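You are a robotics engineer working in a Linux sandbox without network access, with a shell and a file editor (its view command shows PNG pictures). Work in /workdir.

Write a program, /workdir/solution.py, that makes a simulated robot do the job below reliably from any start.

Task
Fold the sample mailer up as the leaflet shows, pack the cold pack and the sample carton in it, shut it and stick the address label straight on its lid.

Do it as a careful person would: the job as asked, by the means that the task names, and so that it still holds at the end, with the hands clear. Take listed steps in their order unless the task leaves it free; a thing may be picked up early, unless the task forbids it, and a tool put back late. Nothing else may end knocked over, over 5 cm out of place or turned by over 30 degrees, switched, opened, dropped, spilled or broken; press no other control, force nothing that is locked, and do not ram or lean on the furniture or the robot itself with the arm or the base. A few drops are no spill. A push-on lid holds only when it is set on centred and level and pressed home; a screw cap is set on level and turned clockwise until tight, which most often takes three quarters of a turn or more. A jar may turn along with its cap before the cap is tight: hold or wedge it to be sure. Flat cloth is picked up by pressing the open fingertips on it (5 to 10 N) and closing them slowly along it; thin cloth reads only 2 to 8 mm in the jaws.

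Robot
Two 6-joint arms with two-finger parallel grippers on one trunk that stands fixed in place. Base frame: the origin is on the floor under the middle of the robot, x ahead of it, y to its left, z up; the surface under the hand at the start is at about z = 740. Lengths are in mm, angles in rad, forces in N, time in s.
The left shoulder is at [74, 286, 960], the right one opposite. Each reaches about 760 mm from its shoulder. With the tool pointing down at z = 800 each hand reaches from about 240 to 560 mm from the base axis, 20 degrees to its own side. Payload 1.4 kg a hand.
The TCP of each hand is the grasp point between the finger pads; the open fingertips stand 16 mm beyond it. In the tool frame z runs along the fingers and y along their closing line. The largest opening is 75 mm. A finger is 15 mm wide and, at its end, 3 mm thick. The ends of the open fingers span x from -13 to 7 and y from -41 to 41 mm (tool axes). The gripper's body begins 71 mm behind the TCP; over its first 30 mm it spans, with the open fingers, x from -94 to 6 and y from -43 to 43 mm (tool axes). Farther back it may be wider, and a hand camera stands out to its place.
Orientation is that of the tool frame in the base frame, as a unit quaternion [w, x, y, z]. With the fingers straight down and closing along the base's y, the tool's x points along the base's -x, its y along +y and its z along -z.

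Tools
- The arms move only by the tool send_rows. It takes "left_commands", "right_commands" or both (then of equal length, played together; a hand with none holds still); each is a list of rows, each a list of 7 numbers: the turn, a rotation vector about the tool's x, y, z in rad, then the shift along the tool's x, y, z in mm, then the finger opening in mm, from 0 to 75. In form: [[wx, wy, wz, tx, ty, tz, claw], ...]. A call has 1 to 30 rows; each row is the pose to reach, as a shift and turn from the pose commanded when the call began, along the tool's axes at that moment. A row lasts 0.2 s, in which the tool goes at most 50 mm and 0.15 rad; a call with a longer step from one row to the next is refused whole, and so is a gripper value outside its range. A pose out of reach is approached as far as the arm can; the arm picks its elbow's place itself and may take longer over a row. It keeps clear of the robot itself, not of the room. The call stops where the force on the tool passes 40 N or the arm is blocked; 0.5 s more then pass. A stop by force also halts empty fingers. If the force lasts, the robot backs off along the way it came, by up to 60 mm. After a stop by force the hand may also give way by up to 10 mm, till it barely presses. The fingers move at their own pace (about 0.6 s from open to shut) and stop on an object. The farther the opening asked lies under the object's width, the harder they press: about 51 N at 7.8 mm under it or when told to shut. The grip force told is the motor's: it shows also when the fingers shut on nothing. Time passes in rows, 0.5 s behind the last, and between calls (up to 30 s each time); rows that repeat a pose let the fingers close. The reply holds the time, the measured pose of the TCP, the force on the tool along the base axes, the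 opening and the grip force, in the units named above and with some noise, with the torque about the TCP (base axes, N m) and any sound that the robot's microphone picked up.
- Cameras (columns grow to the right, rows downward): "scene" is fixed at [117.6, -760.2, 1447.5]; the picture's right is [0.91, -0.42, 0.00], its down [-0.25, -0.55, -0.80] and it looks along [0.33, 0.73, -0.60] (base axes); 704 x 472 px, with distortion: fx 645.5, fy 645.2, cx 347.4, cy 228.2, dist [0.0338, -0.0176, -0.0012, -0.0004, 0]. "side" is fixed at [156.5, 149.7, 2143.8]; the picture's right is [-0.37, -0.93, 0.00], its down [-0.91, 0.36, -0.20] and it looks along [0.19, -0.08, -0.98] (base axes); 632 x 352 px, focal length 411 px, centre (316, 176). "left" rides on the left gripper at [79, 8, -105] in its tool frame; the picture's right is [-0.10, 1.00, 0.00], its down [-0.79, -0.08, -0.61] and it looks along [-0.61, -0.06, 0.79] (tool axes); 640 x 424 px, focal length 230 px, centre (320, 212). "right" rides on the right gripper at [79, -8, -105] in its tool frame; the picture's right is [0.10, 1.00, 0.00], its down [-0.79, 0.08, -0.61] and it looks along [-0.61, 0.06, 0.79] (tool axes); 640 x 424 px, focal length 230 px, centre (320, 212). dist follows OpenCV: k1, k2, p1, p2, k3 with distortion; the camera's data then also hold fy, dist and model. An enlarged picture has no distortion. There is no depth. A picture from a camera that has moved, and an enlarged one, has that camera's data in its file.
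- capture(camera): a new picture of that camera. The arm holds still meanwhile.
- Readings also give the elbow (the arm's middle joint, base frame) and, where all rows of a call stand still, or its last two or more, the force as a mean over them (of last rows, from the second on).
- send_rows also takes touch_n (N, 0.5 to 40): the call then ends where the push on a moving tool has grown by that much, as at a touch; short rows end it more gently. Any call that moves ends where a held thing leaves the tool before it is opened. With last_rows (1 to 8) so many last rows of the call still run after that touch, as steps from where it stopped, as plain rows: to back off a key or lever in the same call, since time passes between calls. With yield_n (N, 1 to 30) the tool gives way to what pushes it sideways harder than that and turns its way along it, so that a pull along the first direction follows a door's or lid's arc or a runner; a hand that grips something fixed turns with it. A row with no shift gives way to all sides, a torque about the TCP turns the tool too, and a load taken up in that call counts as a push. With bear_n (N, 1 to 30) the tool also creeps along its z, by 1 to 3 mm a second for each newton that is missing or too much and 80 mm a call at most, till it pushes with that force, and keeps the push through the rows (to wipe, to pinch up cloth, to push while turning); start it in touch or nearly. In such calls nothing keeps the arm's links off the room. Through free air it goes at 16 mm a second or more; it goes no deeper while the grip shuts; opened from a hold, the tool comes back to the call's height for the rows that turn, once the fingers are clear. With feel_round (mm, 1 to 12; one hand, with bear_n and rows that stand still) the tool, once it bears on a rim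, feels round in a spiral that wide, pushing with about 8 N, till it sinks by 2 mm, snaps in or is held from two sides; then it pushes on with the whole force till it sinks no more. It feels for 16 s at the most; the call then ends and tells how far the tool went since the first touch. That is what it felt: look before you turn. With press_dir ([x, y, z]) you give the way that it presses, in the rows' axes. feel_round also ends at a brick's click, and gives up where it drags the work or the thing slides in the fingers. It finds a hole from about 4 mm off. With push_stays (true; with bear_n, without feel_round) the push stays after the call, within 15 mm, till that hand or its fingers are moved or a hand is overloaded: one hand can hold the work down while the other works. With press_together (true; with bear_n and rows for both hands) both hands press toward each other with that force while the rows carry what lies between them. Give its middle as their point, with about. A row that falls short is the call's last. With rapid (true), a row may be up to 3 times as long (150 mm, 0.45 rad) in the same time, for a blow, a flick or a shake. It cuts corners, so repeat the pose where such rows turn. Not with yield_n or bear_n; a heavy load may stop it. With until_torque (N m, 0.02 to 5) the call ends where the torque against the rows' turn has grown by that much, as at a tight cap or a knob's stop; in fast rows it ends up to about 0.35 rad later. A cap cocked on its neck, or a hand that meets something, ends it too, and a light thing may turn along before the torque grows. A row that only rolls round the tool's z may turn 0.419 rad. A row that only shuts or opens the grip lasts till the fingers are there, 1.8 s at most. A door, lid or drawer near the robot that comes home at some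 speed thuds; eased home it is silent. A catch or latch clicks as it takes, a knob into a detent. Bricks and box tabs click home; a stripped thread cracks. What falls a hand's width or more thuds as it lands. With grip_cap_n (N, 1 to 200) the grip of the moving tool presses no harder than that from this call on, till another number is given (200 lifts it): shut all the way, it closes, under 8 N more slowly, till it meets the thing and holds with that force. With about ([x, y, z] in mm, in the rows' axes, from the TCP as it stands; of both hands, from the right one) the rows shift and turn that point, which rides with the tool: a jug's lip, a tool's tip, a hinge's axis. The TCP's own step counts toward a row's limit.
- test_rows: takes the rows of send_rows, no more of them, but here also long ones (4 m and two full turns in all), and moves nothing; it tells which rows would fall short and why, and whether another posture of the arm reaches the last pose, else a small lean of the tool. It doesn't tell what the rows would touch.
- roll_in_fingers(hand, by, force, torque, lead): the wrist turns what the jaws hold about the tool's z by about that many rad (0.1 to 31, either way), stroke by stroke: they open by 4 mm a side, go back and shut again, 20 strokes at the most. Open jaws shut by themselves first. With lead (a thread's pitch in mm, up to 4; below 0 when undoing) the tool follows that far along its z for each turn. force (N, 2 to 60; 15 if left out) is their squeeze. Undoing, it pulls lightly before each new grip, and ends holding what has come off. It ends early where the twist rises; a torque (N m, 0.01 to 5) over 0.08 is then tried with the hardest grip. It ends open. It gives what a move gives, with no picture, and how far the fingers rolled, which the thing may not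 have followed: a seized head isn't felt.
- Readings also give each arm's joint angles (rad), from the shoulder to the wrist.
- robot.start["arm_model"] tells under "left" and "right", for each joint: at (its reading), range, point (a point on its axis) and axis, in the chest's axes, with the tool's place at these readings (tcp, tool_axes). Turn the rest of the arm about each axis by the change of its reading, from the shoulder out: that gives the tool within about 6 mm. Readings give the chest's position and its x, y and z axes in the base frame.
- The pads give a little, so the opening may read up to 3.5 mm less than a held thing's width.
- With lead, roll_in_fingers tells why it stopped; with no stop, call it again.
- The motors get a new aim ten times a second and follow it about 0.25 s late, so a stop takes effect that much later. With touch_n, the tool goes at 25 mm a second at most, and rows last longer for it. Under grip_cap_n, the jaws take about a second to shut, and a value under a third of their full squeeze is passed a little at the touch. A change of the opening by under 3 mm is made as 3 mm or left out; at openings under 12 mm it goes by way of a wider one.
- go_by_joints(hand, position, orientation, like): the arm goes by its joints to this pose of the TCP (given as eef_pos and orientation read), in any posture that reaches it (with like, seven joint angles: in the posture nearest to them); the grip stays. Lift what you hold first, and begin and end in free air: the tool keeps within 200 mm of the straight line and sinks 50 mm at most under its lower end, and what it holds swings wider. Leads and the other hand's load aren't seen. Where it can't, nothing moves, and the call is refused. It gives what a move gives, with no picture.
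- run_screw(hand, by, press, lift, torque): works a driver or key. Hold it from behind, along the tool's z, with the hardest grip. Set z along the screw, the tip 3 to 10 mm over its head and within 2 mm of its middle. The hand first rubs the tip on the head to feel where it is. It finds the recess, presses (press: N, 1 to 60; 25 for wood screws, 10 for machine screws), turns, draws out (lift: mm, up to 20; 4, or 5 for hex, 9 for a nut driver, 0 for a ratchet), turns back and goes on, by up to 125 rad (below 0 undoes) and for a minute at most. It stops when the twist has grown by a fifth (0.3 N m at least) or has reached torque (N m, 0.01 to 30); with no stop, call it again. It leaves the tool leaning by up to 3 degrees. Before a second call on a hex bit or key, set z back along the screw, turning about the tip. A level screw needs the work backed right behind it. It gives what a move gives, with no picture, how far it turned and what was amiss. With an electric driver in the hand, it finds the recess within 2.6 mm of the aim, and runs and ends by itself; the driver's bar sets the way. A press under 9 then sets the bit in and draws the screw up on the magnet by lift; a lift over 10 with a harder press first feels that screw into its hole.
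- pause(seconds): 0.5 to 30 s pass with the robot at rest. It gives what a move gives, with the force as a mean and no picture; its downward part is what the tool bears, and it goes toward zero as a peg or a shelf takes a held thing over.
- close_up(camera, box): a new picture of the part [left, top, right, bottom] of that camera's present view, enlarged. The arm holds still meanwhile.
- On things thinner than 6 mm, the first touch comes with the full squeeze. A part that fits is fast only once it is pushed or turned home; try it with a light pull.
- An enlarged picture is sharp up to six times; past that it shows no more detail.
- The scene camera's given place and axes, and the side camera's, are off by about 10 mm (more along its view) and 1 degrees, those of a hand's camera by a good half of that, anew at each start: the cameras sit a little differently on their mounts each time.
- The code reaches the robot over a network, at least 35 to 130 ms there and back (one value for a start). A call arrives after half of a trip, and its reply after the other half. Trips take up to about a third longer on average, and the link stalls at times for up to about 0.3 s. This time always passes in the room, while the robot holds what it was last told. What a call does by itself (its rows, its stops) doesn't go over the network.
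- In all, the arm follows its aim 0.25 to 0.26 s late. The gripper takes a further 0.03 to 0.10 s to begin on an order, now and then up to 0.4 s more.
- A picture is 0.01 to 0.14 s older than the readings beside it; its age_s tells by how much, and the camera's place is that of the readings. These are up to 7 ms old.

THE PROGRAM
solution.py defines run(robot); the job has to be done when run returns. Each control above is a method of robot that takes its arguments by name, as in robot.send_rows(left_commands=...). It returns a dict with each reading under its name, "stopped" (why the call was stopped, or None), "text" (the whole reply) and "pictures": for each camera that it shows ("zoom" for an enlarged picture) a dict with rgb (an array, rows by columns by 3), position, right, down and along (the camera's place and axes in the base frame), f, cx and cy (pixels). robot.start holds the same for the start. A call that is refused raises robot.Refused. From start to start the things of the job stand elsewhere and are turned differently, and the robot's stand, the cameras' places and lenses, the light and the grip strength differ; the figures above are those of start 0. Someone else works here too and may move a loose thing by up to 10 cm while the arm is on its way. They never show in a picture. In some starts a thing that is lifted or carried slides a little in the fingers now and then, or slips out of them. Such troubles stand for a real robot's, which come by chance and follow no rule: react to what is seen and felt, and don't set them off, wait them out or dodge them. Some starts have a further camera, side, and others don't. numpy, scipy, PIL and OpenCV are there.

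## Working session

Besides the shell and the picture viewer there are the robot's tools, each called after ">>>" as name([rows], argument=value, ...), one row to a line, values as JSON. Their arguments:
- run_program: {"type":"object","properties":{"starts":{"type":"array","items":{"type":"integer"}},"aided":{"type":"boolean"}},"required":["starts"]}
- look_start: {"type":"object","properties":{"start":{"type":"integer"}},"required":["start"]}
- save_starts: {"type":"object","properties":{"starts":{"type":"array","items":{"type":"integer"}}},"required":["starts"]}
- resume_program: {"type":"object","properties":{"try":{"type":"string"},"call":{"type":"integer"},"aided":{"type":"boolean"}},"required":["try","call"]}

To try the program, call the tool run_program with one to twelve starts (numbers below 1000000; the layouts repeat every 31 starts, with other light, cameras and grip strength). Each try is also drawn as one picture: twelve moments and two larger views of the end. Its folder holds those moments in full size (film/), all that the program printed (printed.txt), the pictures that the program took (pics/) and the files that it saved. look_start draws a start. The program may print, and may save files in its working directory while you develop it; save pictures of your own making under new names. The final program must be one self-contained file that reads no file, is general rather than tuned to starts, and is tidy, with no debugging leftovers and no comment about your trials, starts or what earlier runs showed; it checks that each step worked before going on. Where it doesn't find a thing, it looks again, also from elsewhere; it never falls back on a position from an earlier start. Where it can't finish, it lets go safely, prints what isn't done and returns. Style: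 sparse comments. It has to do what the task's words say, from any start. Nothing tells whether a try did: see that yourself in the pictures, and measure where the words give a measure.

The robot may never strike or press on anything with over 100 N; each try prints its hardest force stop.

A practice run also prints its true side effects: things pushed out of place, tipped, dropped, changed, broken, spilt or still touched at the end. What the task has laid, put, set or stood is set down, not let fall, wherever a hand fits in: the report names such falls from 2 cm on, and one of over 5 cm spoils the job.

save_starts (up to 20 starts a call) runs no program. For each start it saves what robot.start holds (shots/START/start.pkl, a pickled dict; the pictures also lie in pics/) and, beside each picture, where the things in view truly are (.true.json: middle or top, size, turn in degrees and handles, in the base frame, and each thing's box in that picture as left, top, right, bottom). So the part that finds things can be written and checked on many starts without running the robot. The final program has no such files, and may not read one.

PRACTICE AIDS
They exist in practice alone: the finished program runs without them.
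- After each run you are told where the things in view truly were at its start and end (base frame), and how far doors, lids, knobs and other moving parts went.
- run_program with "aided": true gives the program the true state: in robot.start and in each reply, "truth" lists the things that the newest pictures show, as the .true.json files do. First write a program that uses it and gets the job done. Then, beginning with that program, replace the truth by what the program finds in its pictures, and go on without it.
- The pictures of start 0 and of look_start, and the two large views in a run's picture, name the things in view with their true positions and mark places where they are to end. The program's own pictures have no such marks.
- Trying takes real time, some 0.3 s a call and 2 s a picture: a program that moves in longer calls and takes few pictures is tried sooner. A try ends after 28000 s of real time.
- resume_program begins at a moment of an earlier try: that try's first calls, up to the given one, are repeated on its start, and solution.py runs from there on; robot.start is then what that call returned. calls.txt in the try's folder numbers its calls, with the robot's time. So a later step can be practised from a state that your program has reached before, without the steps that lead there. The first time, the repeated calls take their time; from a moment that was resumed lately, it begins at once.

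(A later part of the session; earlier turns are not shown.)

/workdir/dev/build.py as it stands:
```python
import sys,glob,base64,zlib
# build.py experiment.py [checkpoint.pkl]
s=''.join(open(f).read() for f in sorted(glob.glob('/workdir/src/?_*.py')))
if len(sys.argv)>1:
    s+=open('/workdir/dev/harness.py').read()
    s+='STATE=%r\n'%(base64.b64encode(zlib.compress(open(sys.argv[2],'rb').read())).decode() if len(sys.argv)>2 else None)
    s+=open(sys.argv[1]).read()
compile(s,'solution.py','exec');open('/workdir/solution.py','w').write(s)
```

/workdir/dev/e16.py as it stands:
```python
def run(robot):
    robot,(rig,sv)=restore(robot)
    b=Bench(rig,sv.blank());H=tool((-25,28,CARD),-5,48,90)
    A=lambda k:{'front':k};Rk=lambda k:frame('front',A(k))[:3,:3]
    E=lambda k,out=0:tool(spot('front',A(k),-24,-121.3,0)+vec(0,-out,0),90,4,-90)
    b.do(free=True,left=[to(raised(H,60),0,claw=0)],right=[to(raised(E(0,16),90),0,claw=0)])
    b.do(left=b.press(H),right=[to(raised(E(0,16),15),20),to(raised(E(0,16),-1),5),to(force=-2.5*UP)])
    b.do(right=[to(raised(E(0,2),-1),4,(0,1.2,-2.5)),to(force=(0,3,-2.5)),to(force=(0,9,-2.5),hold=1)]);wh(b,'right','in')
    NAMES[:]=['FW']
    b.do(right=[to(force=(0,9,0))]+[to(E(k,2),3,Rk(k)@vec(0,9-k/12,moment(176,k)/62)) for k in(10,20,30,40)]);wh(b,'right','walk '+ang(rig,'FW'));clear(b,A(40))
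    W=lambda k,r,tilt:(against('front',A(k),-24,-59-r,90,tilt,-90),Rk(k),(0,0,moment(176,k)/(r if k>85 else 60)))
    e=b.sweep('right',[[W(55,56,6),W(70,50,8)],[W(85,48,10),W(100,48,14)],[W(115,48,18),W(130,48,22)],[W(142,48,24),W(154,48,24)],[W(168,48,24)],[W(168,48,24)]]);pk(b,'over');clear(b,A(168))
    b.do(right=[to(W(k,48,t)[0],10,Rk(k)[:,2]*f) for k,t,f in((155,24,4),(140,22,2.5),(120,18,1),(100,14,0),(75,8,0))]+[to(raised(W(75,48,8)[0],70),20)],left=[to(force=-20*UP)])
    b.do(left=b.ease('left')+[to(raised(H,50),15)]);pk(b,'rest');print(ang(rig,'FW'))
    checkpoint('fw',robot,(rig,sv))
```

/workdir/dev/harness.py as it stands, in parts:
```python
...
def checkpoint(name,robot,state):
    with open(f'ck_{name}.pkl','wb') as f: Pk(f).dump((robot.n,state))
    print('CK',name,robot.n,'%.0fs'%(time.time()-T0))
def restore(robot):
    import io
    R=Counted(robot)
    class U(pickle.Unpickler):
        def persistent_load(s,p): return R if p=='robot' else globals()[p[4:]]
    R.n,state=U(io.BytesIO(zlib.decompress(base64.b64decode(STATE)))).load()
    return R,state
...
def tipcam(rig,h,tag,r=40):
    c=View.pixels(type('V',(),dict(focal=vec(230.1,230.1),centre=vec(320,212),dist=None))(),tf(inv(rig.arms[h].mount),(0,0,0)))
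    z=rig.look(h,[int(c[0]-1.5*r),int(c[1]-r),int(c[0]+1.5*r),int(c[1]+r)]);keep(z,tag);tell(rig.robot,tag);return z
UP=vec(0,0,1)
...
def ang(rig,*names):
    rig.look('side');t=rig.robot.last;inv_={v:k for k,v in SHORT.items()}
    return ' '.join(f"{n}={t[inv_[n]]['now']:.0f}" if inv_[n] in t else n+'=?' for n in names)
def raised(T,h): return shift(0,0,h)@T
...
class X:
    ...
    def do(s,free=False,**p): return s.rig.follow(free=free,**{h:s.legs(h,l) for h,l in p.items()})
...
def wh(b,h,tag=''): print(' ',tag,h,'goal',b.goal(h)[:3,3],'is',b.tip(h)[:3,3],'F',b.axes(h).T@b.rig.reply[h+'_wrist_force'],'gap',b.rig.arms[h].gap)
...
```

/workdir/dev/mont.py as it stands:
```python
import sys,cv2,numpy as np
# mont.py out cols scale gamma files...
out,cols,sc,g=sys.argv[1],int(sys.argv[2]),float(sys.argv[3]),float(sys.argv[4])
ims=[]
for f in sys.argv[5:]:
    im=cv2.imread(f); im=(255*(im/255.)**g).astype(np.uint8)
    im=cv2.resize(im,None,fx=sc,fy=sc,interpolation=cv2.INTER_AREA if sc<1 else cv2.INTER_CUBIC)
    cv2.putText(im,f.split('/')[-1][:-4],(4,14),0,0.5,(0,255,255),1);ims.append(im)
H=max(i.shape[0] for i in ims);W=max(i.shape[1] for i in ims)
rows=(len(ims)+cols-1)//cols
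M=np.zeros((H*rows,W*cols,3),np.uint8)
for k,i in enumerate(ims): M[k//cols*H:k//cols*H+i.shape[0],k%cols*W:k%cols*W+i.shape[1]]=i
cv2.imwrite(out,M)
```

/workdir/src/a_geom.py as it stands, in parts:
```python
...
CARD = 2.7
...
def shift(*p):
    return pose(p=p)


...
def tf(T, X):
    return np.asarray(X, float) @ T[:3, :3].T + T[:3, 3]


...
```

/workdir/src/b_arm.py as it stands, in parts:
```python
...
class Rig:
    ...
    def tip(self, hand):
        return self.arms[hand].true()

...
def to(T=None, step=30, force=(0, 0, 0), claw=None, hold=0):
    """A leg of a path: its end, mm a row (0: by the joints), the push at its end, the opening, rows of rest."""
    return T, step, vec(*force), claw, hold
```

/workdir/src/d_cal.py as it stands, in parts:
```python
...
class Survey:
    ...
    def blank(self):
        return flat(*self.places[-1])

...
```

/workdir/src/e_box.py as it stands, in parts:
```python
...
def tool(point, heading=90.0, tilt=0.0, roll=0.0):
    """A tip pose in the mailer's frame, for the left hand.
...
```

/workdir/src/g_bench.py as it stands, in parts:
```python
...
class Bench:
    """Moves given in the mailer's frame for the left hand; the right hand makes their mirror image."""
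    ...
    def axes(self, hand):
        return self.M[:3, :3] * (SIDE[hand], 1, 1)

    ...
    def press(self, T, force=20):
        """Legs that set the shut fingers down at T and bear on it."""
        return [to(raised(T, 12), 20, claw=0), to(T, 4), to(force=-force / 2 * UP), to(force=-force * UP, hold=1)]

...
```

```bash
cd /workdir && for v in "(-25,28,CARD),-5,48,90|90" "(-20,42,CARD),-25,48,90|-90" "(-20,42,CARD),-25,48,90|90" "(-20,42,CARD),-20,50,60|-90"; do h=${v%|*}; r=${v#*|}; sed -e "s/H=tool((-25,28,CARD),-5,48,90)/H=tool($h)/" -e "s/,-90)/,$r)/g" dev/e16.py > tmp/e.py; echo $v; python3 dev/build.py tmp/e.py runs/019_start16/ck_placed.pkl && python3 dev/dry.py; done
```

```text
(-25,28,CARD),-5,48,90|90
WARN ['run:1016'] 41 {'rightmargin': (0.0, 36)}
WARN ['run:1017'] 11 {'rightmargin': (0.0, 0), 'rightbeam': (0.0, 4)}
WARN ['run:1018'] 8 {'rightmargin': (0.0, 0), 'rightbeam': (2.34, 0)}
WARN ['run:1020'] 17 {'rightmargin': (0.0, 0)}
clear  ['l: floor=16 back=19', 'r: front=31 right front ear=54']
WARN ['sweep:904', 'run:1022'] 6 {'rightmargin': (0.0, 0)}
WARN ['sweep:904', 'run:1022'] 7 {'rightmargin': (0.0, 0)}
WARN ['sweep:904', 'run:1022'] 6 {'rightmargin': (0.0, 0)}
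WARN ['sweep:904', 'run:1022'] 6 {'rightmargin': (0.0, 0)}
WARN ['sweep:904', 'run:1022'] 3 {'rightmargin': (0.0, 0)}
WARN ['sweep:904', 'run:1022'] 1 {'rightmargin': (0.0, 0)}
clear  ['l: floor=16 back=19', 'r: front=31 floor=37']
WARN ['run:1023'] 15 {'rightmargin': (0.0, 0)}
dry run done; rows 129
(-20,42,CARD),-25,48,90|-90
clear  ['l: floor=16 back=16', 'r: front=31 right front ear=63']
clear  ['l: floor=16 back=16', 'r: front=31 floor=37']
dry run done; rows 101
(-20,42,CARD),-25,48,90|90
WARN ['run:1016'] 41 {'rightmargin': (0.0, 36)}
WARN ['run:1017'] 11 {'rightmargin': (0.0, 0), 'rightbeam': (0.0, 4)}
WARN ['run:1018'] 8 {'rightmargin': (0.0, 0), 'rightbeam': (2.34, 0)}
WARN ['run:1020'] 17 {'rightmargin': (0.0, 0)}
clear  ['l: floor=16 back=16', 'r: front=31 right front ear=54']
WARN ['sweep:904', 'run:1022'] 6 {'rightmargin': (0.0, 0)}
WARN ['sweep:904', 'run:1022'] 7 {'rightmargin': (0.0, 0)}
WARN ['sweep:904', 'run:1022'] 6 {'rightmargin': (0.0, 0)}
WARN ['sweep:904', 'run:1022'] 6 {'rightmargin': (0.0, 0)}
WARN ['sweep:904', 'run:1022'] 3 {'rightmargin': (0.0, 0)}
WARN ['sweep:904', 'run:1022'] 1 {'rightmargin': (0.0, 0)}
clear  ['l: floor=16 back=16', 'r: front=31 floor=37']
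WARN ['run:1023'] 15 {'rightmargin': (0.0, 0)}
dry run done; rows 129
(-20,42,CARD),-20,50,60|-90
clear  ['l: floor=13 back=15', 'r: front=31 right front ear=63']
clear  ['l: floor=13 back=15', 'r: front=31 floor=37']
dry run done; rows 101
```

```bash
cd /workdir && sed -i "s/H=tool((-25,28,CARD),-5,48,90)/H=tool((-15,40,CARD),-25,48,90)/" dev/e16.py && python3 dev/build.py dev/e16.py runs/019_start16/ck_placed.pkl && python3 dev/dry.py
```

```text
clear  ['l: floor=16 back=16', 'r: front=31 right front ear=63']
clear  ['l: floor=16 back=16', 'r: front=31 floor=37']
dry run done; rows 101
```

>>> resume_program(try="019_start16", call=47, aided=true)

```text
start 16: the program ran to its end; ended at 152 s after 22 calls; force stops 0; side effects: none; picture: runs/025_start16/film.png
truly, at the start (base frame, mm): sample mailer middle [441.0, 112.0, 741.0], turned -89.0 degrees; cold pack middle [543.0, 429.0, 749.0], turned 109.0 degrees; sample mailer inside top [445.0, 112.0, 743.0], turned -89.0 degrees; sample carton middle [361.0, 412.0, 749.0], turned 177.0 degrees; address label middle [485.0, -301.0, 816.0], turned -54.0 degrees; sample mailer right front ear middle [355.0, -1.0, 741.0], turned to -0.0 degrees (shut 90.0, open 0.0); sample mailer left front ear middle [349.0, 221.0, 741.0], turned to -0.0 degrees (shut 90.0, open 0.0); sample mailer left inner wall middle [437.0, 301.0, 741.0], turned to 0.0 degrees (shut 90.0, open 0.0); sample mailer left wall top middle [437.0, 267.0, 741.0], turned to 0.0 degrees (shut 90.0, open 0.0); sample mailer left outer wall middle [438.0, 232.0, 741.0], turned to -0.0 degrees (shut 90.0, open 0.0); sample mailer front wall middle [351.0, 110.0, 741.0], turned to 0.0 degrees (shut 90.0, open 0.0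); sample mailer right wall top middle [445.0, -43.0, 741.0], turned to 0.0 degrees (shut 90.0, open 0.0); sample mailer right outer wall middle [444.0, -8.0, 741.0], turned to -0.0 degrees (shut 90.0, open 0.0); sample mailer right inner wall middle [446.0, -77.0, 741.0], turned to 0.0 degrees (shut 90.0, open 0.0); sample mailer left back ear middle [528.0, 225.0, 741.0], turned to 0.0 degrees (shut 90.0, open 0.0); sample mailer right back ear middle [533.0, 3.0, 741.0], turned to 0.0 degrees (shut 90.0, open 0.0)
truly, at the end (base frame, mm): sample mailer middle [392.0, 23.0, 741.0], turned -88.0 degrees; cold pack middle [543.0, 429.0, 749.0], turned 109.0 degrees; sample mailer inside top [396.0, 24.0, 743.0], turned -88.0 degrees; sample carton middle [361.0, 412.0, 749.0], turned 177.0 degrees; address label middle [485.0, -301.0, 816.0], turned -54.0 degrees; sample mailer front wall middle [302.0, 20.0, 742.0], turned to 0.0 degrees (shut 90.0, open 0.0); sample mailer back wall middle [483.0, 27.0, 742.0], turned to 0.0 degrees (shut 90.0, open 0.0); sample mailer right front ear middle [307.0, -91.0, 742.0], turned to 0.0 degrees (shut 90.0, open 0.0); sample mailer left back ear middle [477.0, 138.0, 742.0], turned to 0.0 degrees (shut 90.0, open 0.0); sample mailer left outer wall middle [388.0, 143.0, 742.0], turned to 0.0 degrees (shut 90.0, open 0.0); sample mailer right outer wall middle [397.0, -97.0, 742.0], turned to 0.0 degrees (shut 90.0, open 0.0); sample mailer left front ear middle [299.0, 131.0, 742.0], turned to 0.0 degrees (shut 90.0, open 0.0); sample mailer left wall top middle [387.0, 178.0, 742.0], turned to 0.0 degrees (shut 90.0, open 0.0); sample mailer lid middle [572.0, 30.0, 742.0], turned to -0.0 degrees (shut 90.0, open 0.0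); sample mailer right back ear middle [486.0, -84.0, 742.0], turned to 0.0 degrees (shut 90.0, open 0.0); sample mailer right wall top middle [398.0, -131.0, 742.0], turned to 0.0 degrees (shut 90.0, open 0.0)
truly, parts that move: sample mailer right front ear turns from 90 (shut) to 0 (open) degrees: -0 at the start, -0 to -0 on the way, 0 at the end; sample mailer left front ear turns from 90 (shut) to 0 (open) degrees: -0 at the start, -0 to -0 on the way, 0 at the end; sample mailer left inner wall turns from 90 (shut) to 0 (open) degrees: 0 at the start, 0 to 0 on the way, 0 at the end; sample mailer left wall top turns from 90 (shut) to 0 (open) degrees: 0 at the start, 0 to 0 on the way, 0 at the end; sample mailer left outer wall turns from 90 (shut) to 0 (open) degrees: -0 at the start, -0 to -0 on the way, 0 at the end; sample mailer front wall turns from 90 (shut) to 0 (open) degrees: 0 at the start, 0 to 0 on the way, 0 at the end; sample mailer right wall top turns from 90 (shut) to 0 (open) degrees: 0 at the start, 0 to 0 on the way, 0 at the end; sample mailer right outer wall turns from 90 (shut) to 0 (open) degrees: -0 at the start, -0 to -0 on the way, 0 at the end
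  in right goal [ -24.  -123.3   -1. ] is [ -27.3 -118.7    0.2] F [-0.7 -9.8  2.2] gap 0.0
  walk FW=0 right goal [ -24.  -109.6   40.4] is [-17.2 -79.6  42.7] F [-0.2 -0.1 -1.9] gap 0.0
  at [-24. -85.  45.] lag [ -9.  -1. -22.] F [0.  0.  3.2] FW=0
  [55] ['right hand out of reach, approached as far as the arm can: row 2 (row 2: the arm would meet the other arm; short by 4.0 mm and 0.017 rad)']
  at [-24. -55.  49.] lag [-9.  0.  8.] F [-0.5 -0.6  3.5] FW=0
  at [-24. -30.  40.] lag [  4. -30.  -1.] F [-1.3 -0.2  6.1] FW=0
  at [-24. -16.  24.] lag [  6. -31.  -7.] F [-1.5 -2.   5.3] FW=0
  at [-24. -12.  13.] lag [  5. -31.  -5.] F [-1.7 -2.   4.4] FW=0
  at [-24. -12.  13.] lag [  5. -31.  -5.] F [-1.8 -2.   4.6] FW=0
over ([392.0, 23.0, 741.0], -88.0, 0) FW=0 BW=0 LFE=0 RFE=0 LBE=0 RBE=0 LO=0 LT=0 RO=0 RT=0 LID=-0
  [66] ['right hand out of reach, approached as far as the arm can: row 6 (row 6: the arm would meet the other arm; short by 4.0 mm and 0.017 rad)']
rest ([392.0, 23.0, 741.0], -88.0, 0) FW=0 BW=0 LFE=0 RFE=0 LBE=0 RBE=0 LO=0 LT=0 RO=0 RT=0 LID=-0
FW=0
CK fw 69 44s
```

```bash
cd /workdir && cat dev/e12.py dev/e13.py; cat runs/021_start16/printed.txt | cut -c1-220; cat runs/022_start16/printed.txt | cut -c1-220; ls runs/025_start16 runs/025_start16/pics | head -40
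```

```text
def run(robot):
    robot,(rig,sv)=restore(robot)
    x=X(rig,sv.blank())
    B=lambda k:frame('back',{'back':k})
    W=lambda k,px,py=124.5,z=0,tilt=0:pose(rx(.9*k)@tool((0,0,0),0,tilt,180)[:3,:3],tf(B(k),(px,py,z)))
    F=lambda k:B(k)[:3,:3]@vec(7,-1,0)
    D=vec(0,0,-3)
    x.do(free=True,left=[to(W(0,-128,133,80),0),to(W(0,-128,133,15),20),to(W(0,-128,133,-1),5),to(force=D)]);x.w('left','down')
    x.do(left=[to(W(0,-112,127,z=-1),5,D+(1.5,0,0)),to(W(0,-99,z=-1),4,D+(1.5,0,0),hold=1)]);x.w('left','near')
    x.do(left=[to(force=F(0)+D,hold=1)]);x.w('left','in');tipcam(rig,'left','in')
    x.do(left=[to(force=F(0))]+[to(W(k,-99),3,F(k)) for k in(10,20)]);x.w('left','20');x.peek('20')
    x.do(left=[to(W(k,-99),3,F(k)) for k in(30,40,50)]);x.w('left','50');x.peek('50')
    x.do(left=[to(),to(W(50,-130,133),8),to(W(20,-150,140,30),15,hold=2)]);x.peek('free')
    checkpoint('bw',robot,(rig,sv))
def run(robot):
    robot,(rig,sv)=restore(robot)
    x=X(rig,sv.blank())
    S=lambda th,px,z,e,py=102:tool(spot('back',{'back':th},px,py,z),0,90-e,90)
    def w(t): print(t,tf(inv(x.M),rig.tip('left')[:3,3]),x.M[:3,:3].T@rig.reply['left_wrist_force'],ang(rig,'BW','LBE','LID','LW'))
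    x.do(free=True,left=[to(S(0,-170,40,32),0),to(S(0,-160,0,32),8)])
    x.do(left=[to(S(0,-93,0,32),8,hold=1)]);w('in')
    for k in(10,20,30,40):
        x.do(left=[to(S(k,-93,0,32-k/5),3,hold=1)]);w(k)
    x.peek('shovel',(-80,80,20),100)
    x.do(left=[to(S(45,-68,-4,25),5,hold=1)]);w('under')
    x.do(left=[to(S(k,-68,-3,25),6) for k in range(55,121,10)]);w('115');x.peek('bw115')
    checkpoint('bw',robot,(rig,sv))
  down left goal [-128.  133.   -1.] is [-130.9  132.3   -2.5] F [-1.2  1.   7.7] gap 0.0
  near left goal [-99.  124.5  -1. ] is [-102.5  123.3   -1.9] F [-3.2 -2.6  5.2] gap 0.0
  in left goal [-99.  124.5  -1. ] is [-89.3 121.9  -1.7] F [-6.5 -1.5  4.9] gap 0.0
in ([392.0, 24.0, 741.0], -88.0, 0) FW=0 BW=-0 RFE=0 LBE=0 LO=0 LT=0 RO=0 RT=0 RI=0 LID=0 LW=0
  20 left goal [-99.  121.   22.5] is [-61.2 108.5  26.4] F [ 1.8  3.  -1.5] gap 0.0
20 ([393.0, 23.0, 741.0], -90.0, 0) FW=0 BW=0 RFE=0 LBE=-0 RBE=0 LO=0 RO=0 RT=0 RI=0 LID=-0 LW=1
  50 left goal [-99.  102.1  50.7] is [-62.1  87.3  50.3] F [ 0.1  1.  -0.9] gap 0.0
50 ([393.0, 23.0, 741.0], -90.0, 0) FW=0 BW=0 RFE=0 LBE=-0 RBE=0 LO=0 LT=0 RO=0 RT=0 RI=0 LW=1
free ([394.0, 23.0, 741.0], -90.0, 0) FW=0 RFE=0 LBE=-0 RBE=0 LO=0 LT=0 LI=0 RO=0 RT=0 RI=0 LW=1
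CK bw 58 34s
in [-101.9  104.1    0.1] [-2.1  3.2 -0.2] BW=-0 LBE=35 LID=? LW=0
10 [-99.3 101.1   1.2] [-0.4  2.7 -2.1] BW=-0 LBE=37 LID=? LW=0
20 [-97.7  99.5   5.7] [-1.4  2.5 -2.2] BW=-0 LBE=41 LID=? LW=0
30 [-96.9  98.3   8.7] [-1.9  2.4 -3.1] BW=0 LBE=42 LID=? LW=0
40 [-99.1  93.9  10. ] [-1.8  3.2 -2.6] BW=1 LBE=41 LID=? LW=0
shovel ([393.0, 23.0, 742.0], -89.0, 0) FW=0 BW=1 RFE=0 LBE=41 LO=-0 LT=0 LI=0 RO=0 RT=0 RI=0 LW=0
under [-73.6  96.1  21.3] [-1.9  2.7 -0.5] BW=0 LBE=113 LID=-0 LW=0
115 [-71.4  45.2  35.1] [-0.8  2.5 -1.3] BW=0 LBE=84 LID=? LW=?
bw115 ([394.0, 23.0, 741.0], -90.0, 0) FW=0 BW=0 LFE=0 RFE=0 LBE=84 LO=0 LT=0 LI=0 RO=0 RT=0 RI=0
CK bw 69 50s
runs/025_start16:
calls.txt
ck_fw.pkl
film
film.png
pics
printed.txt
solution.py
v00_over.jpg
v01_rest.jpg

runs/025_start16/pics:
072_side.json
072_side.png
075_side.json
075_side.png
077_side.json
077_side.png
079_side.json
079_side.png
081_side.json
081_side.png
083_side.json
083_side.png
085_side.json
085_side.png
087_zoom.json
087_zoom.png
090_zoom.json
090_zoom.png
091_side.json
091_side.png
```

```bash
cd /workdir && cat > dev/e17.py <<'EOF'
def run(robot):
    robot,(rig,sv)=restore(robot)
    b=Bench(rig,sv.blank());H=tool((-15,40,CARD),-25,48,90)
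    E=lambda z,out=0,tilt=4:tool((-24,-121.3-out,z),90,tilt,-90)
    b.do(free=True,left=[to(raised(H,60),0,claw=0)],right=[to(E(90,16),0,claw=0)])
    b.do(left=b.press(H),right=[to(E(15,16),20),to(E(-1,16),5),to(force=-2.5*UP,hold=1)])
    checkpoint('down',robot,(rig,sv))
    def s(t): wh(b,'right',t);tipcam(rig,'right',t,16)
    s('down')
    b.do(right=[to(E(-1,2),4,(0,1.2,-2.5)),to(force=(0,3,-2.5),hold=1)]);s('3N')
    b.do(right=[to(force=(0,6,-2.5),hold=1)]);s('6N')
    b.do(right=[to(force=(0,6,0),hold=1)]);s('6N0')
    for z in(1,3,5,8,12):
        b.do(right=[to(E(z,2),1,(0,6,0),hold=1)]);s('z%d'%z)
EOF
python3 dev/build.py dev/e17.py runs/019_start16/ck_placed.pkl && python3 dev/dry.py
```

```text
dry run done; rows 52
```

>>> resume_program(try="019_start16", call=47, aided=true)

```text
start 16: the program ran to its end; ended at 143 s after 19 calls; force stops 0; side effects: parcel is still touched; parcel front is still touched; picture: runs/026_start16/film.png
truly, at the start (base frame, mm): sample mailer middle [441.0, 112.0, 741.0], turned -89.0 degrees; cold pack middle [543.0, 429.0, 749.0], turned 109.0 degrees; sample mailer inside top [445.0, 112.0, 743.0], turned -89.0 degrees; sample carton middle [361.0, 412.0, 749.0], turned 177.0 degrees; address label middle [485.0, -301.0, 816.0], turned -54.0 degrees; sample mailer right front ear middle [355.0, -1.0, 741.0], turned to -0.0 degrees (shut 90.0, open 0.0); sample mailer left front ear middle [349.0, 221.0, 741.0], turned to -0.0 degrees (shut 90.0, open 0.0); sample mailer left inner wall middle [437.0, 301.0, 741.0], turned to 0.0 degrees (shut 90.0, open 0.0); sample mailer left wall top middle [437.0, 267.0, 741.0], turned to 0.0 degrees (shut 90.0, open 0.0); sample mailer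 left outer wall middle [438.0, 232.0, 741.0], turned to -0.0 degrees (shut 90.0, open 0.0); sample mailer front wall middle [351.0, 110.0, 741.0], turned to 0.0 degrees (shut 90.0, open 0.0); sample mailer right wall top middle [445.0, -43.0, 741.0], turned to 0.0 degrees (shut 90.0, open 0.0); sample mailer right outer wall middle [444.0, -8.0, 741.0], turned to -0.0 degrees (shut 90.0, open 0.0); sample mailer right inner wall middle [446.0, -77.0, 741.0], turned to 0.0 degrees (shut 90.0, open 0.0); sample mailer left back ear middle [528.0, 225.0, 741.0], turned to 0.0 degrees (shut 90.0, open 0.0); sample mailer right back ear middle [533.0, 3.0, 741.0], turned to 0.0 degrees (shut 90.0, open 0.0)
truly, at the end (base frame, mm): sample mailer middle [391.0, 24.0, 742.0], turned -88.0 degrees; cold pack middle [543.0, 429.0, 749.0], turned 109.0 degrees; sample mailer inside top [395.0, 24.0, 743.0], turned -88.0 degrees; sample carton middle [361.0, 412.0, 749.0], turned 177.0 degrees; address label middle [485.0, -301.0, 816.0], turned -54.0 degrees; sample mailer front wall middle [302.0, 21.0, 745.0], turned to 7.2 degrees (shut 90.0, open 0.0); sample mailer back wall middle [482.0, 26.0, 742.0], turned to 0.0 degrees (shut 90.0, open 0.0); sample mailer right front ear middle [306.0, -90.0, 745.0], turned to 0.0 degrees (shut 90.0, open 0.0); sample mailer left back ear middle [477.0, 137.0, 742.0], turned to 0.0 degrees (shut 90.0, open 0.0); sample mailer left outer wall middle [388.0, 144.0, 742.0], turned to 0.0 degrees (shut 90.0, open 0.0); sample mailer lid middle [571.0, 29.0, 742.0], turned to -0.0 degrees (shut 90.0, open 0.0); sample mailer left wall top middle [387.0, 178.0, 742.0], turned to 0.0 degrees (shut 90.0, open 0.0); sample mailer left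 front ear middle [299.0, 132.0, 745.0], turned to 0.0 degrees (shut 90.0, open 0.0); sample mailer right back ear middle [484.0, -85.0, 742.0], turned to 0.0 degrees (shut 90.0, open 0.0); sample mailer left lid wing middle [568.0, 129.0, 742.0], turned to 0.0 degrees (shut 90.0, open 0.0); sample mailer right outer wall middle [395.0, -96.0, 742.0], turned to 0.0 degrees (shut 90.0, open 0.0)
truly, parts that move: sample mailer right front ear turns from 90 (shut) to 0 (open) degrees: -0 at the start, -0 to -0 on the way, 0 at the end; sample mailer left front ear turns from 90 (shut) to 0 (open) degrees: -0 at the start, -0 to -0 on the way, 0 at the end; sample mailer left inner wall turns from 90 (shut) to 0 (open) degrees: 0 at the start, 0 to 0 on the way, 0 at the end; sample mailer left wall top turns from 90 (shut) to 0 (open) degrees: 0 at the start, 0 to 0 on the way, 0 at the end; sample mailer left outer wall turns from 90 (shut) to 0 (open) degrees: -0 at the start, -0 to -0 on the way, 0 at the end; sample mailer front wall turns from 90 (shut) to 0 (open) degrees: 0 at the start, 0 to 7.2 on the way, 7.2 at the end; sample mailer right wall top turns from 90 (shut) to 0 (open) degrees: 0 at the start, 0 to 0 on the way, 0 at the end; sample mailer right outer wall turns from 90 (shut) to 0 (open) degrees: -0 at the start, -0 to -0 on the way, 0 at the end
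CK down 49 6s
  down right goal [ -24.  -137.3   -1. ] is [ -24.9 -137.4   -0.6] F [ 0.2 -0.3  7. ] gap 0.0
down ([391.0, 24.0, 741.0], -88.0, 0) FW=-0 BW=-0 LFE=0 RFE=0 LBE=0 RBE=0 LO=0 LT=0 RO=0 LID=0 LW=0
  3N right goal [ -24.  -123.3   -1. ] is [ -25.7 -133.1   -0.8] F [ 0.2 -6.4  4.5] gap 0.0
3N ([391.0, 24.0, 741.0], -88.0, 0) FW=-0 BW=-0 LFE=0 RFE=0 LBE=0 RBE=0 LO=0 LT=0 RO=0 LID=0 LW=0
  6N right goal [ -24.  -123.3   -1. ] is [ -26.2 -121.1    0.1] F [-2.  -7.4  3. ] gap 0.0
6N ([391.0, 24.0, 741.0], -88.0, 0) FW=-0 BW=0 LFE=0 RFE=0 LBE=0 RBE=0 LO=0 LT=0 RO=0 LID=-0 LW=0
  6N0 right goal [ -24.  -123.3   -1. ] is [ -26.2 -121.1    0.1] F [-0.9 -8.   1.7] gap 0.0
6N0 ([391.0, 24.0, 741.0], -88.0, 0) FW=-0 BW=0 LFE=0 RFE=0 LBE=0 RBE=0 LO=0 LT=0 RO=0 LID=-0 LW=0
  z1 right goal [ -24.  -123.3    1. ] is [ -25.8 -120.4    1.7] F [ 1.  -6.1 -1. ] gap 0.0
z1 ([391.0, 24.0, 741.0], -88.0, 0) FW=1 BW=0 LFE=0 RFE=0 LBE=0 RBE=0 LO=0 LT=0 RO=0 LID=-0 LW=0
  z3 right goal [ -24.  -123.3    3. ] is [ -25.8 -120.4    2.4] F [-0.3 -6.9 -1.7] gap 0.0
z3 ([391.0, 24.0, 741.0], -88.0, 0) FW=1 BW=0 LFE=0 RFE=0 LBE=0 RBE=0 LO=0 LT=0 RO=0 LID=-0 LW=0
  z5 right goal [ -24.  -123.3    5. ] is [ -26.5 -120.8    4.3] F [-0.2 -5.2 -2.9] gap 0.0
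z5 ([391.0, 24.0, 741.0], -88.0, 0) FW=3 BW=0 LFE=0 RFE=0 LBE=0 RBE=0 LO=0 LT=0 RO=0 LID=-0 LW=0
  z8 right goal [ -24.  -123.3    8. ] is [ -26.7 -120.1    6.4] F [ 0.1 -5.2 -2.6] gap 0.0
z8 ([391.0, 24.0, 741.0], -88.0, 0) FW=5 BW=0 LFE=0 RFE=0 LBE=0 RBE=0 LO=0 LT=0 RO=0 LID=-0 LW=0
  z12 right goal [ -24.  -123.3   12. ] is [ -26.2 -119.8    9.1] F [ 1.1 -6.1 -2.5] gap 0.0
z12 ([391.0, 24.0, 742.0], -88.0, 0) FW=7 BW=0 LFE=0 RFE=0 LBE=0 RBE=0 LO=0 LT=0 RO=0 LID=-0 LW=0
```

```bash
cd /workdir && python3 dev/mont.py tmp/a.png 3 0.62 0.6 runs/026_start16/v0*.jpg
```

```text
(no output)
```

View /workdir/tmp/a.png

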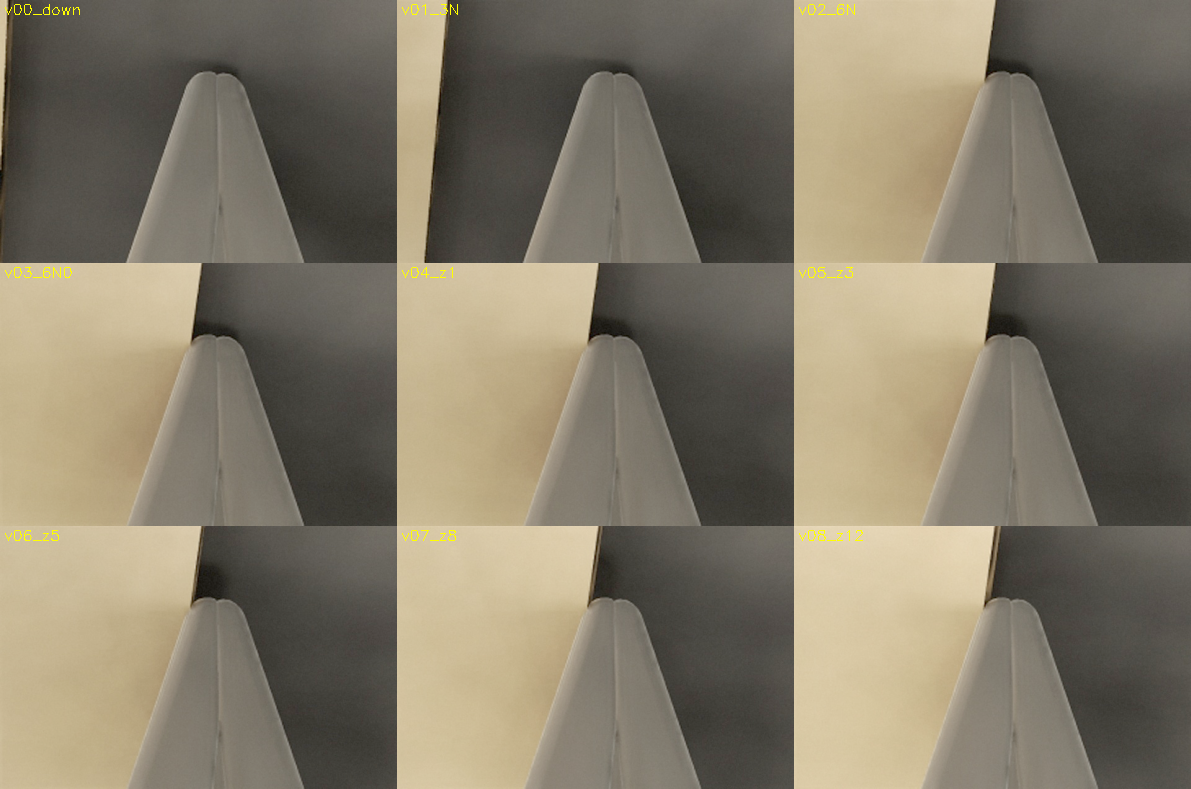

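```bash
cd /workdir && cat dev/e10.py dev/e11.py dev/e6.py | cut -c1-260; ls runs/01[2-8]*/v*.jpg | head -40
```

```text
def run(robot):
    robot,(rig,sv)=restore(robot)
    def now():
        rig.look('side');return trueM(robot) if not globals().get('DRY') else flat(441,112,-89)
    k=1
    for gap,tilt,roll,N,step,mu in((0,8,0,6,12,.4),(70,0,0,6,12,.4),(70,0,0,14,12,.4),(70,20,0,6,5,.4),(70,8,0,3,5,.4),(0,30,90,8,12,.4),(70,8,0,8,12,0)):
        M=now();G=M@tool((-30,-30,CARD),90,tilt,roll);d=vec(-.5,-.86,0)*k;k=-k;G2=shift(*(60*d))@G
        rig.follow(free=True,left=[to(raised(G,60),0,claw=gap),to(raised(G,12),20),to(G,4)])
        rig.follow(left=[to(force=(0,0,-N),hold=1)]);a=rig.tip('left')[:3,3];f0=vec(*rig.reply['left_wrist_force'])
        F=mu*N*d+vec(0,0,-N)
        rig.follow(left=[to(force=F),to(G2,step,F)]);b=rig.tip('left')[:3,3];f=vec(*rig.reply['left_wrist_force']);B=now()
        print(gap,tilt,roll,N,step,mu,'tip',b-a,'z',round(b[2]-740,1),'blank',(B-M)[:2,3],round(yaw_of(B)-yaw_of(M)),'F0',f0,'F',f,round(f@d,1))
        rig.follow(left=[to(force=(0,0,-2)),to(raised(G2,40),8)])
def run(robot):
    robot=Counted(robot);rig=Rig(robot)
    cam='side' if 'side' in robot.start['pictures'] else 'scene'
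    def now():
        rig.look(cam);return trueM(robot) if not globals().get('DRY') else flat(441,112,-89)
    for h in HANDS: rig.jump(h,park(h))
    M=now();C=tf(M,(0,40,CARD));h='left' if C[1]>0 else 'right'
    P=min((tf(M,(x,y,CARD)) for x in(-25,0,25) for y in(-50,0,50,100,170)),key=lambda p:np.linalg.norm(p[:2]-shoulder(h)[:2]))
    d=unit((shoulder(h)-P)*(1,1,0));az=np.degrees(np.arctan2(-d[1],-d[0]))
    out=[]
    for N,D,turn,step in((14,50*d,0,12),(14,-50*d,0,3),(14,0*d,-50,12),(8,0*d,50,12)):
        M=now();G=aimed(P,az-turn/2,0 if turn else 8);P=P+D;G2=aimed(P,az+turn/2,0 if turn else 8)
        rig.follow(free=True,**{h:[to(raised(G,50),0,claw=75),to(raised(G,15),20),to(raised(G,-3),4)]})
        rig.follow(**{h:[to(force=(0,0,-N),hold=1)]});A=rig.tip(h)
        F=.45*N*D/50+vec(0,0,-N)
        rig.follow(**{h:[to(force=F),to(raised(G2,-3),step,F,hold=1)]});Z=rig.tip(h);B=now()
        moved=tf(B@inv(M),A[:3,3])-A[:3,3];t=(Z-A)[:3,3]
        out.append(f"turn {yaw_of(B@inv(M)):.0f}/{yaw_of(Z@inv(A)):.0f}" if turn else f"drag {moved@t/(t@t):.2f}")
        rig.follow(**{h:[to(force=(0,0,-2)),to(raised(G2,40),8)]})
    print(out)
UP=vec(0,0,1)
def facing(d,tilt,x):
    d=unit(d);z=d*np.sin(np.radians(tilt))-UP*np.cos(np.radians(tilt));x=unit(x-z*(z@x));return np.stack([x,np.cross(z,x),z],1)
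def at(R,P,c=(0,0,0)): return pose(R,P-R@vec(*c))
def run(robot):
    robot,(rig,sv)=restore(robot);M=sv.blank()
    def scoop(H,d,L,tilt,gap,tag,push=3):
        H=tf(M,H);d=M[:3,:3]@d;R=facing(d,tilt,vec(-1,0,0));c=vec(0,(gap/2+1.5)*np.sign(-R[2,1]) if gap else 0,0)
        P=lambda r,a,up=0:at(R,H-d*r*np.cos(np.radians(a))+UP*(r*np.sin(np.radians(a))+up),c)
        F=lambda a:push*(d*np.cos(np.radians(a))-UP*np.sin(np.radians(a)))
        def w(t): print(' ',tag,t,tf(inv(M),tf(rig.tip('left'),c)),M[:3,:3].T@rig.reply['left_wrist_force'])
        rig.follow(free=True,left=[to(P(L+12,0,40),45,claw=gap),to(P(L+12,0,15),20),to(P(L+12,0,-1.5),5)]);w('down')
        rig.follow(left=[to(P(L-2,0,-1.5),4),to(P(L-2,0,-1.5),force=F(0),hold=1)]);w('in');tipcam(rig,'left',tag+'in')
        for up in (0,2,4,7,12):
            rig.follow(left=[to(P(L-2,0,up),2,F(0),hold=1)]);w(up)
        tipcam(rig,'left',tag+'up')
        rig.follow(left=[to(P(L+12,0,10),10),to(P(L+12,0,40),20)])
    scoop((-85,-85,0),vec(1,0,0),55.4,20,0,'A',6)
    scoop((-85,-85,0),vec(1,0,0),55.4,25,30,'B',6)
    scoop((-85,-85,0),vec(1,0,0),55.4,55,50,'C',4)
runs/012_start16/v00_Ain.jpg
runs/012_start16/v01_Aup.jpg
runs/012_start16/v02_Bin.jpg
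runs/012_start16/v03_Bup.jpg
runs/012_start16/v04_Cin.jpg
runs/012_start16/v05_Cup.jpg
runs/016_start16/v00_ear.jpg
runs/016_start16/v01_shovel.jpg
runs/016_start16/v02_bw115.jpg
runs/016_start16/v03_bw175.jpg
runs/016_start16/v04_free.jpg
```

```bash
cd /workdir && cut -c1-170 runs/012_start16/printed.txt; cat dev/e7.py dev/e8.py | cut -c1-250; cut -c1-170 runs/013_start16/printed.txt runs/014_start16/printed.txt; python3 dev/mont.py tmp/a.png 3 0.62 0.6 runs/012_start16/v0*.jpg
```

```text
  A down [-151.6  -86.6    0.2] [-1.8  0.8  5.1]
  A in [-139.6  -85.8   -0.3] [-8.8  2.   1.3]
Ain ([441.0, 112.0, 741.0], -89.0, 0) FW=0 BW=-0 LFE=0 RFE=0 RBE=0 LO=0 LT=-0 LI=-0 RO=0 RT=-0 RI=-0
  A 0 [-139.6  -86.     0.2] [-8.4  1.3 -1.6]
  A 2 [-139.6  -86.4    1.6] [-8.8 -0.5 -1.5]
  A 4 [-139.6  -86.     3.6] [-7.1 -0.7 -1.6]
  A 7 [-139.4  -86.     7.6] [-7.   0.1 -1.6]
  A 12 [-138.6  -86.6   11.5] [-6.5  0.1 -0.6]
Aup ([441.0, 112.0, 741.0], -89.0, 0) FW=0 BW=-0 LFE=12 RFE=0 RBE=0 LO=0 LT=-0 LI=-0 RO=0 RT=-0 RI=-0
  B down [-153.9  -88.1   -0.3] [-2.6  1.3  6. ]
  B in [-139.1  -85.3   -0.2] [-7.   0.8  0.1]
Bin ([441.0, 112.0, 741.0], -89.0, 0) FW=0 BW=-0 LFE=-0 RFE=0 RBE=0 LO=0 LT=-0 LI=-0 RO=0 RT=-0 RI=-0
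  B 0 [-139.1  -85.7   -0.2] [-8.   1.  -1.1]
  B 2 [-139.1  -85.4    1.6] [-8.3 -0.3 -1. ]
  B 4 [-139.1  -85.4    4.1] [-5.9  0.3 -0.8]
  B 7 [-138.7  -85.3    6.2] [-6.   0.4 -1.2]
  B 12 [-119.1  -88.4   17. ] [-0.3 -0.2 -1.5]
Bup ([441.0, 112.0, 741.0], -89.0, 0) FW=0 BW=-0 LFE=-0 RFE=0 RBE=0 LO=0 LT=-0 LI=-0 RO=0 RT=-0 RI=-0
  C down [-152.9  -87.9    1.2] [-1.1 -3.2  4.6]
  C in [-139.7  -83.5    0.8] [-5.4  1.   0. ]
Cin ([441.0, 112.0, 741.0], -89.0, 0) FW=0 BW=-0 LFE=0 RFE=0 RBE=0 LO=0 LT=-0 LI=0 RO=0 RT=-0 RI=-0
  C 0 [-140.1  -84.1    1.2] [-6.8  0.6  0.3]
  C 2 [-140.2  -83.7    1.7] [-6.9  1.1 -1.7]
  C 4 [-139.9  -85.4    3.1] [-7.4  1.  -1.2]
  C 7 [-128.2  -91.4   12.1] [-1.4  1.1 -2.1]
  C 12 [-127.6  -91.4   17.3] [-1.1  0.5 -0.8]
Cup ([441.0, 112.0, 741.0], -88.0, 0) FW=0 BW=0 LFE=1 RFE=0 RBE=0 LO=0 LT=-0 LI=-0 RO=0 RT=-0 RI=-0
def run(robot):
    robot,(rig,sv)=restore(robot);M=sv.blank()
    def test(H,d,L,tilt,name,walk,folds,push=7):
        H=tf(M,H);d=M[:3,:3]@d;R=facing(d,tilt,vec(-1,0,0))
        P=lambda r,a,up=0:at(R,H-d*r*np.cos(np.radians(a))+UP*(r*np.sin(np.radians(a))+up))
        F=lambda a:push*(d*np.cos(np.radians(a))-UP*np.sin(np.radians(a)))
        def w(t): print(' ',t,tf(inv(M),rig.tip('left')[:3,3]),M[:3,:3].T@rig.reply['left_wrist_force'],ang(rig,*name))
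        rig.follow(free=True,left=[to(P(L+12,0,80),45,claw=0),to(P(L+12,0,15),20),to(P(L+12,0,-1.5),5)])
        rig.follow(left=[to(P(L-1,0,-1.5),4),to(P(L-1,0,-1.5),force=F(0),hold=1),to(P(L-1,10),2,F(10))]+[to(P(L-1,a),3,F(a)) for a in range(20,walk+1,10)]);w('walk')
        rig.follow(left=[to(P(L-1,walk)),to(P(L+15,walk),10),to(P(L+20,walk/2),15),to(P(L+20,5),15,hold=3)]);w('free')
        for f in folds:
            rig.follow(left=[to(P(L+10,0,1),15),to(P(L-12,0,2),8)]+[to(P(L-15,a),8) for a in np.linspace(15,f,int(f/15))]+[to(hold=1)]);w(f'fold {f}')
            rig.follow(left=[to(P(L-15,a),15) for a in np.linspace(f,15,int(f/15))]+[to(P(L+15,5),15,hold=3)]);w('free')
        robot.pause(seconds=20);w('later')
        rig.follow(left=[to(P(L+20,0,80),20)])
    test((-85,-85,0),vec(1,0,0),55.4,15,['LFE'],60,[90,120,150])
    test((-158,0,0),vec(1,0,0),62,15,['LO','LT','LI'],60,[90])
    checkpoint('end',robot,(rig,sv))
def run(robot):
    robot,(rig,sv)=restore(robot);M=sv.blank()
    rig.follow(right=[to(force=(0,0,-16),hold=1)])
    def test(H,d,L,name,tilt,gap,push,step,x=vec(-1,0,0),end=40):
        H=tf(M,H);d=M[:3,:3]@d;R=facing(d,tilt,x);c=vec(0,(gap/2+1.5)*np.sign(-(R[:,1]@d)) if gap else 0,0)
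        P=lambda r,a,up=0:at(R,H-d*r*np.cos(np.radians(a))+UP*(r*np.sin(np.radians(a))+up),c)
        F=lambda a:push*(d*np.cos(np.radians(a))-UP*np.sin(np.radians(a)))
        def w(): 
            p=tf(rig.tip('left'),c)-H;return f"r={np.hypot(p@d,p[2]):.0f} a={np.degrees(np.arctan2(p[2],-p@d)):.0f}"
        rig.follow(free=True,left=[to(P(L+12,0,70),45,claw=gap),to(P(L+12,0,15),20),to(P(L+12,0,-1.5),5)])
        rig.follow(left=[to(P(L,0,-1.5),4),to(P(L,0,-1.5),force=F(0)+vec(0,0,-1),hold=1)]);a=w()
        rig.follow(left=[to(P(L,10),step,F(10))]+[to(P(L,k),step,F(k)) for k in range(20,end+1,10)])
        print(name,tilt,gap,push,step,'|',a,'|',w(),(M[:3,:3].T@rig.reply['left_wrist_force']).round(),ang(rig,*name),end=' | ')
        rig.follow(left=[to(P(L,end)),to(P(L+15,end),10),to(P(L+15,0,70),20)]);print(ang(rig,*name),end=' | ')
        rig.follow(left=[to(P(L-15,0,60),20),to(P(L-15,0,2),8),to(force=(0,0,-4),hold=1),to(P(L-15,0,70),20)]);print(ang(rig,*name))
    for tilt,gap,push,step in ((5,0,6,3),(20,0,10,3),(3,30,6,3),(10,30,10,3)):
        test((-85,-85,0),vec(1,0,0),55.4,['LFE'],tilt,gap,push,step)
        test((-158,0,0),vec(1,0,0),62,['LO','LT','LI'],tilt,gap,push,step)
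    tell(robot)
  walk [-99.1 -86.5  42.1] [-0.5  0.6 -1.6] LFE=7
  free [-155.7  -87.8    7.4] [1.5 0.7 0.5] LFE=7
  fold 90 [-95.2 -87.4  45.5] [-1.5 -1.3 -0.3] LFE=81
  free [-154.9  -87.4    5.7] [ 0.2 -1.9  1.2] LFE=40
  fold 120 [-69.8 -86.   33.1] [-2.4 -1.8  1.1] LFE=118
  free [-156.3  -86.7    6.7] [ 1.4 -2.1  0.7] LFE=61
  fold 150 [-53.3 -86.9  20.4] [-1.2 -2.3  1.9] LFE=151
  free [-156.   -86.9    6.3] [ 0.4 -2.3  0.5] LFE=79
  later [-156.   -86.9    6.3] [ 0.4 -2.3  0.5] LFE=79
  walk [-170.7   -1.2   43.9] [-0.1  0.9 -0.5] LO=1 LT=-0 LI=-0
  free [-240.    -0.6    5.1] [ 0.3 -0.3  1. ] LO=1 LT=-0 LI=-0
  fold 90 [-179.    -1.4   57.7] [-5.   0.7  7.8] LO=-0 LT=18 LI=53
  free [-241.1   -3.2    4.9] [ 0.1 -3.   1.1] LO=-0 LT=5 LI=18
  later [-241.1   -3.2    4.9] [ 0.1 -3.   1.1] LO=-0 LT=5 LI=18
CK end 63 160s
['LFE'] 5 0 6 3 | r=55 a=-1 | r=55 a=39 [-7. -0.  2.] LFE=41 | LFE=16 | LFE=9
['LO', 'LT', 'LI'] 5 0 6 3 | r=61 a=-1 | r=63 a=34 [-6.  0. -0.] LO=5 LT=12 LI=12 | LO=0 LT=-0 LI=-0 | LO=0 LT=-0 LI=0
['LFE'] 20 0 10 3 | r=53 a=1 | r=42 a=56 [-2.  0.  0.] LFE=65 | LFE=30 | LFE=13
['LO', 'LT', 'LI'] 20 0 10 3 | r=59 a=-0 | r=37 a=73 [ 0.  1. -1.] LO=0 LT=0 LI=1 | LO=0 LT=0 LI=1 | LO=0 LT=-0 LI=0
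['LFE'] 3 30 6 3 | r=54 a=1 | r=54 a=38 [-5.  0.  2.] LFE=37 | LFE=19 | LFE=11
['LO', 'LT', 'LI'] 3 30 6 3 | r=61 a=-0 | r=38 a=52 [ 0.  1. -1.] LO=0 LT=-0 LI=0 | LO=0 LT=-0 LI=0 | LO=0 LT=-0 LI=0
['LFE'] 10 30 10 3 | r=51 a=-0 | r=34 a=60 [-2.  0. -1.] LFE=68 | LFE=33 | LFE=14
['LO', 'LT', 'LI'] 10 30 10 3 | r=58 a=-1 | r=59 a=32 [-8.  0.  2.] LO=-0 LT=15 LI=15 | LO=0 LT=-0 LI=1 | LO=0 LT=-0 LI=0
 ([441.0, 112.0, 741.0], -89.0, 0) FW=0 BW=-0 LFE=14 RFE=0 LBE=0 RBE=0 LO=0 LT=-0 LI=0 RO=0 RT=-0
```

View /workdir/tmp/a.png

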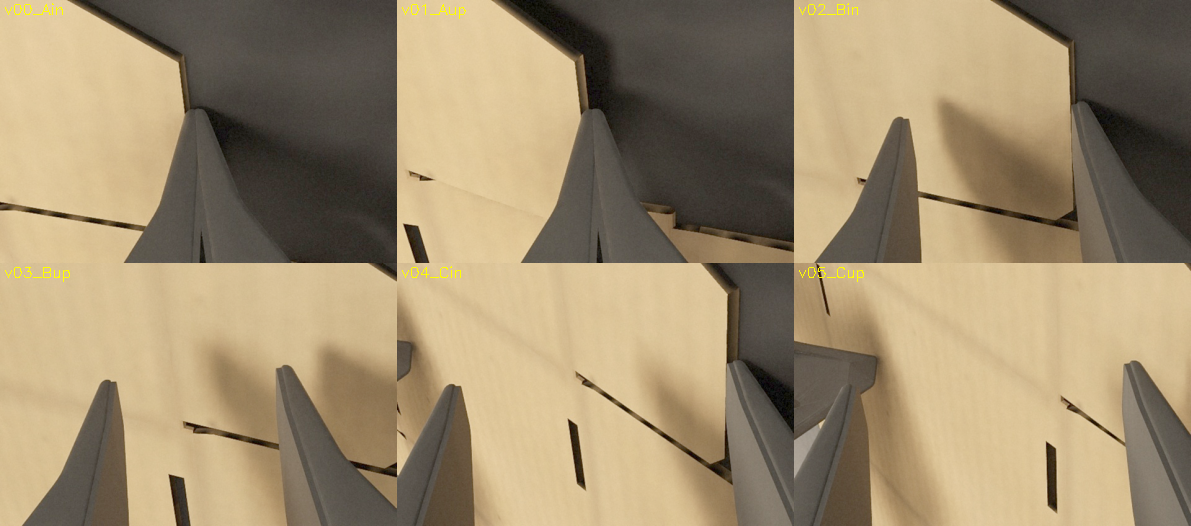

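```bash
cd /workdir && cat > dev/e18.py <<'EOF'
def run(robot):
    robot,(rig,sv)=restore(robot)
    b=Bench(rig,sv.blank())
    def trial(N,step,tilt,gap,zs=(4,8,12,16,22,30)):
        E=lambda z,out=0:tool((-24,-59-np.sqrt(62.3**2-max(z,0)**2)-out,z),90,tilt,-90)@shift(0,gap/2*sg,0)
        b.do(right=[to(E(12,14),8,claw=gap),to(E(-1,14),5),to(force=-2.5*UP)])
        b.do(right=[to(E(-1,2),4,(0,2.5,-2.5)),to(force=(0,5,-2.5)),to(force=(0,N,-2.5),hold=1)])
        out=[];pt=lambda:tf(b.tip('right'),(0,-gap/2*sg,0));r0=pt()[1]
        for z in zs:
            b.do(right=[to(E(z,2),step,(0,N,0))]);p=pt();F=b.axes('right').T@rig.reply['right_wrist_force'];r=np.hypot(p[1]+59,p[2])
            out.append(f'z{z}: {p[2]:.1f} r{r:.1f} F{F[1]:.0f},{F[2]:.1f}')
            if r<50 or p[1]>-100: break
        a=ang(rig,'FW');print(N,step,tilt,gap,'|',round(r0,1),' | '.join(out),a)
        b.do(right=[to(force=(0,0,0)),to(E(30,25),10)])
        return float(a.split('=')[1])>14 if not globals().get('DRY') else False
    sg=1 if (tool((0,0,0),90,0,-90)[:3,1])[1]>0 else -1
    for t in ((9,3,4,0),(13,2,10,0),(6,2,4,0),(9,2,2,30),(9,2,14,0),(4.5,2,4,0)):
        if trial(*t): break
    print(ang(rig,'FW'))
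EOF
python3 dev/build.py dev/e18.py runs/026_start16/ck_down.pkl && python3 dev/dry.py
```

```text
WARN ['trial:1016', 'run:1028'] 8 {'rightbeam': (4.46, 7)}
dry run done; rows 238
```

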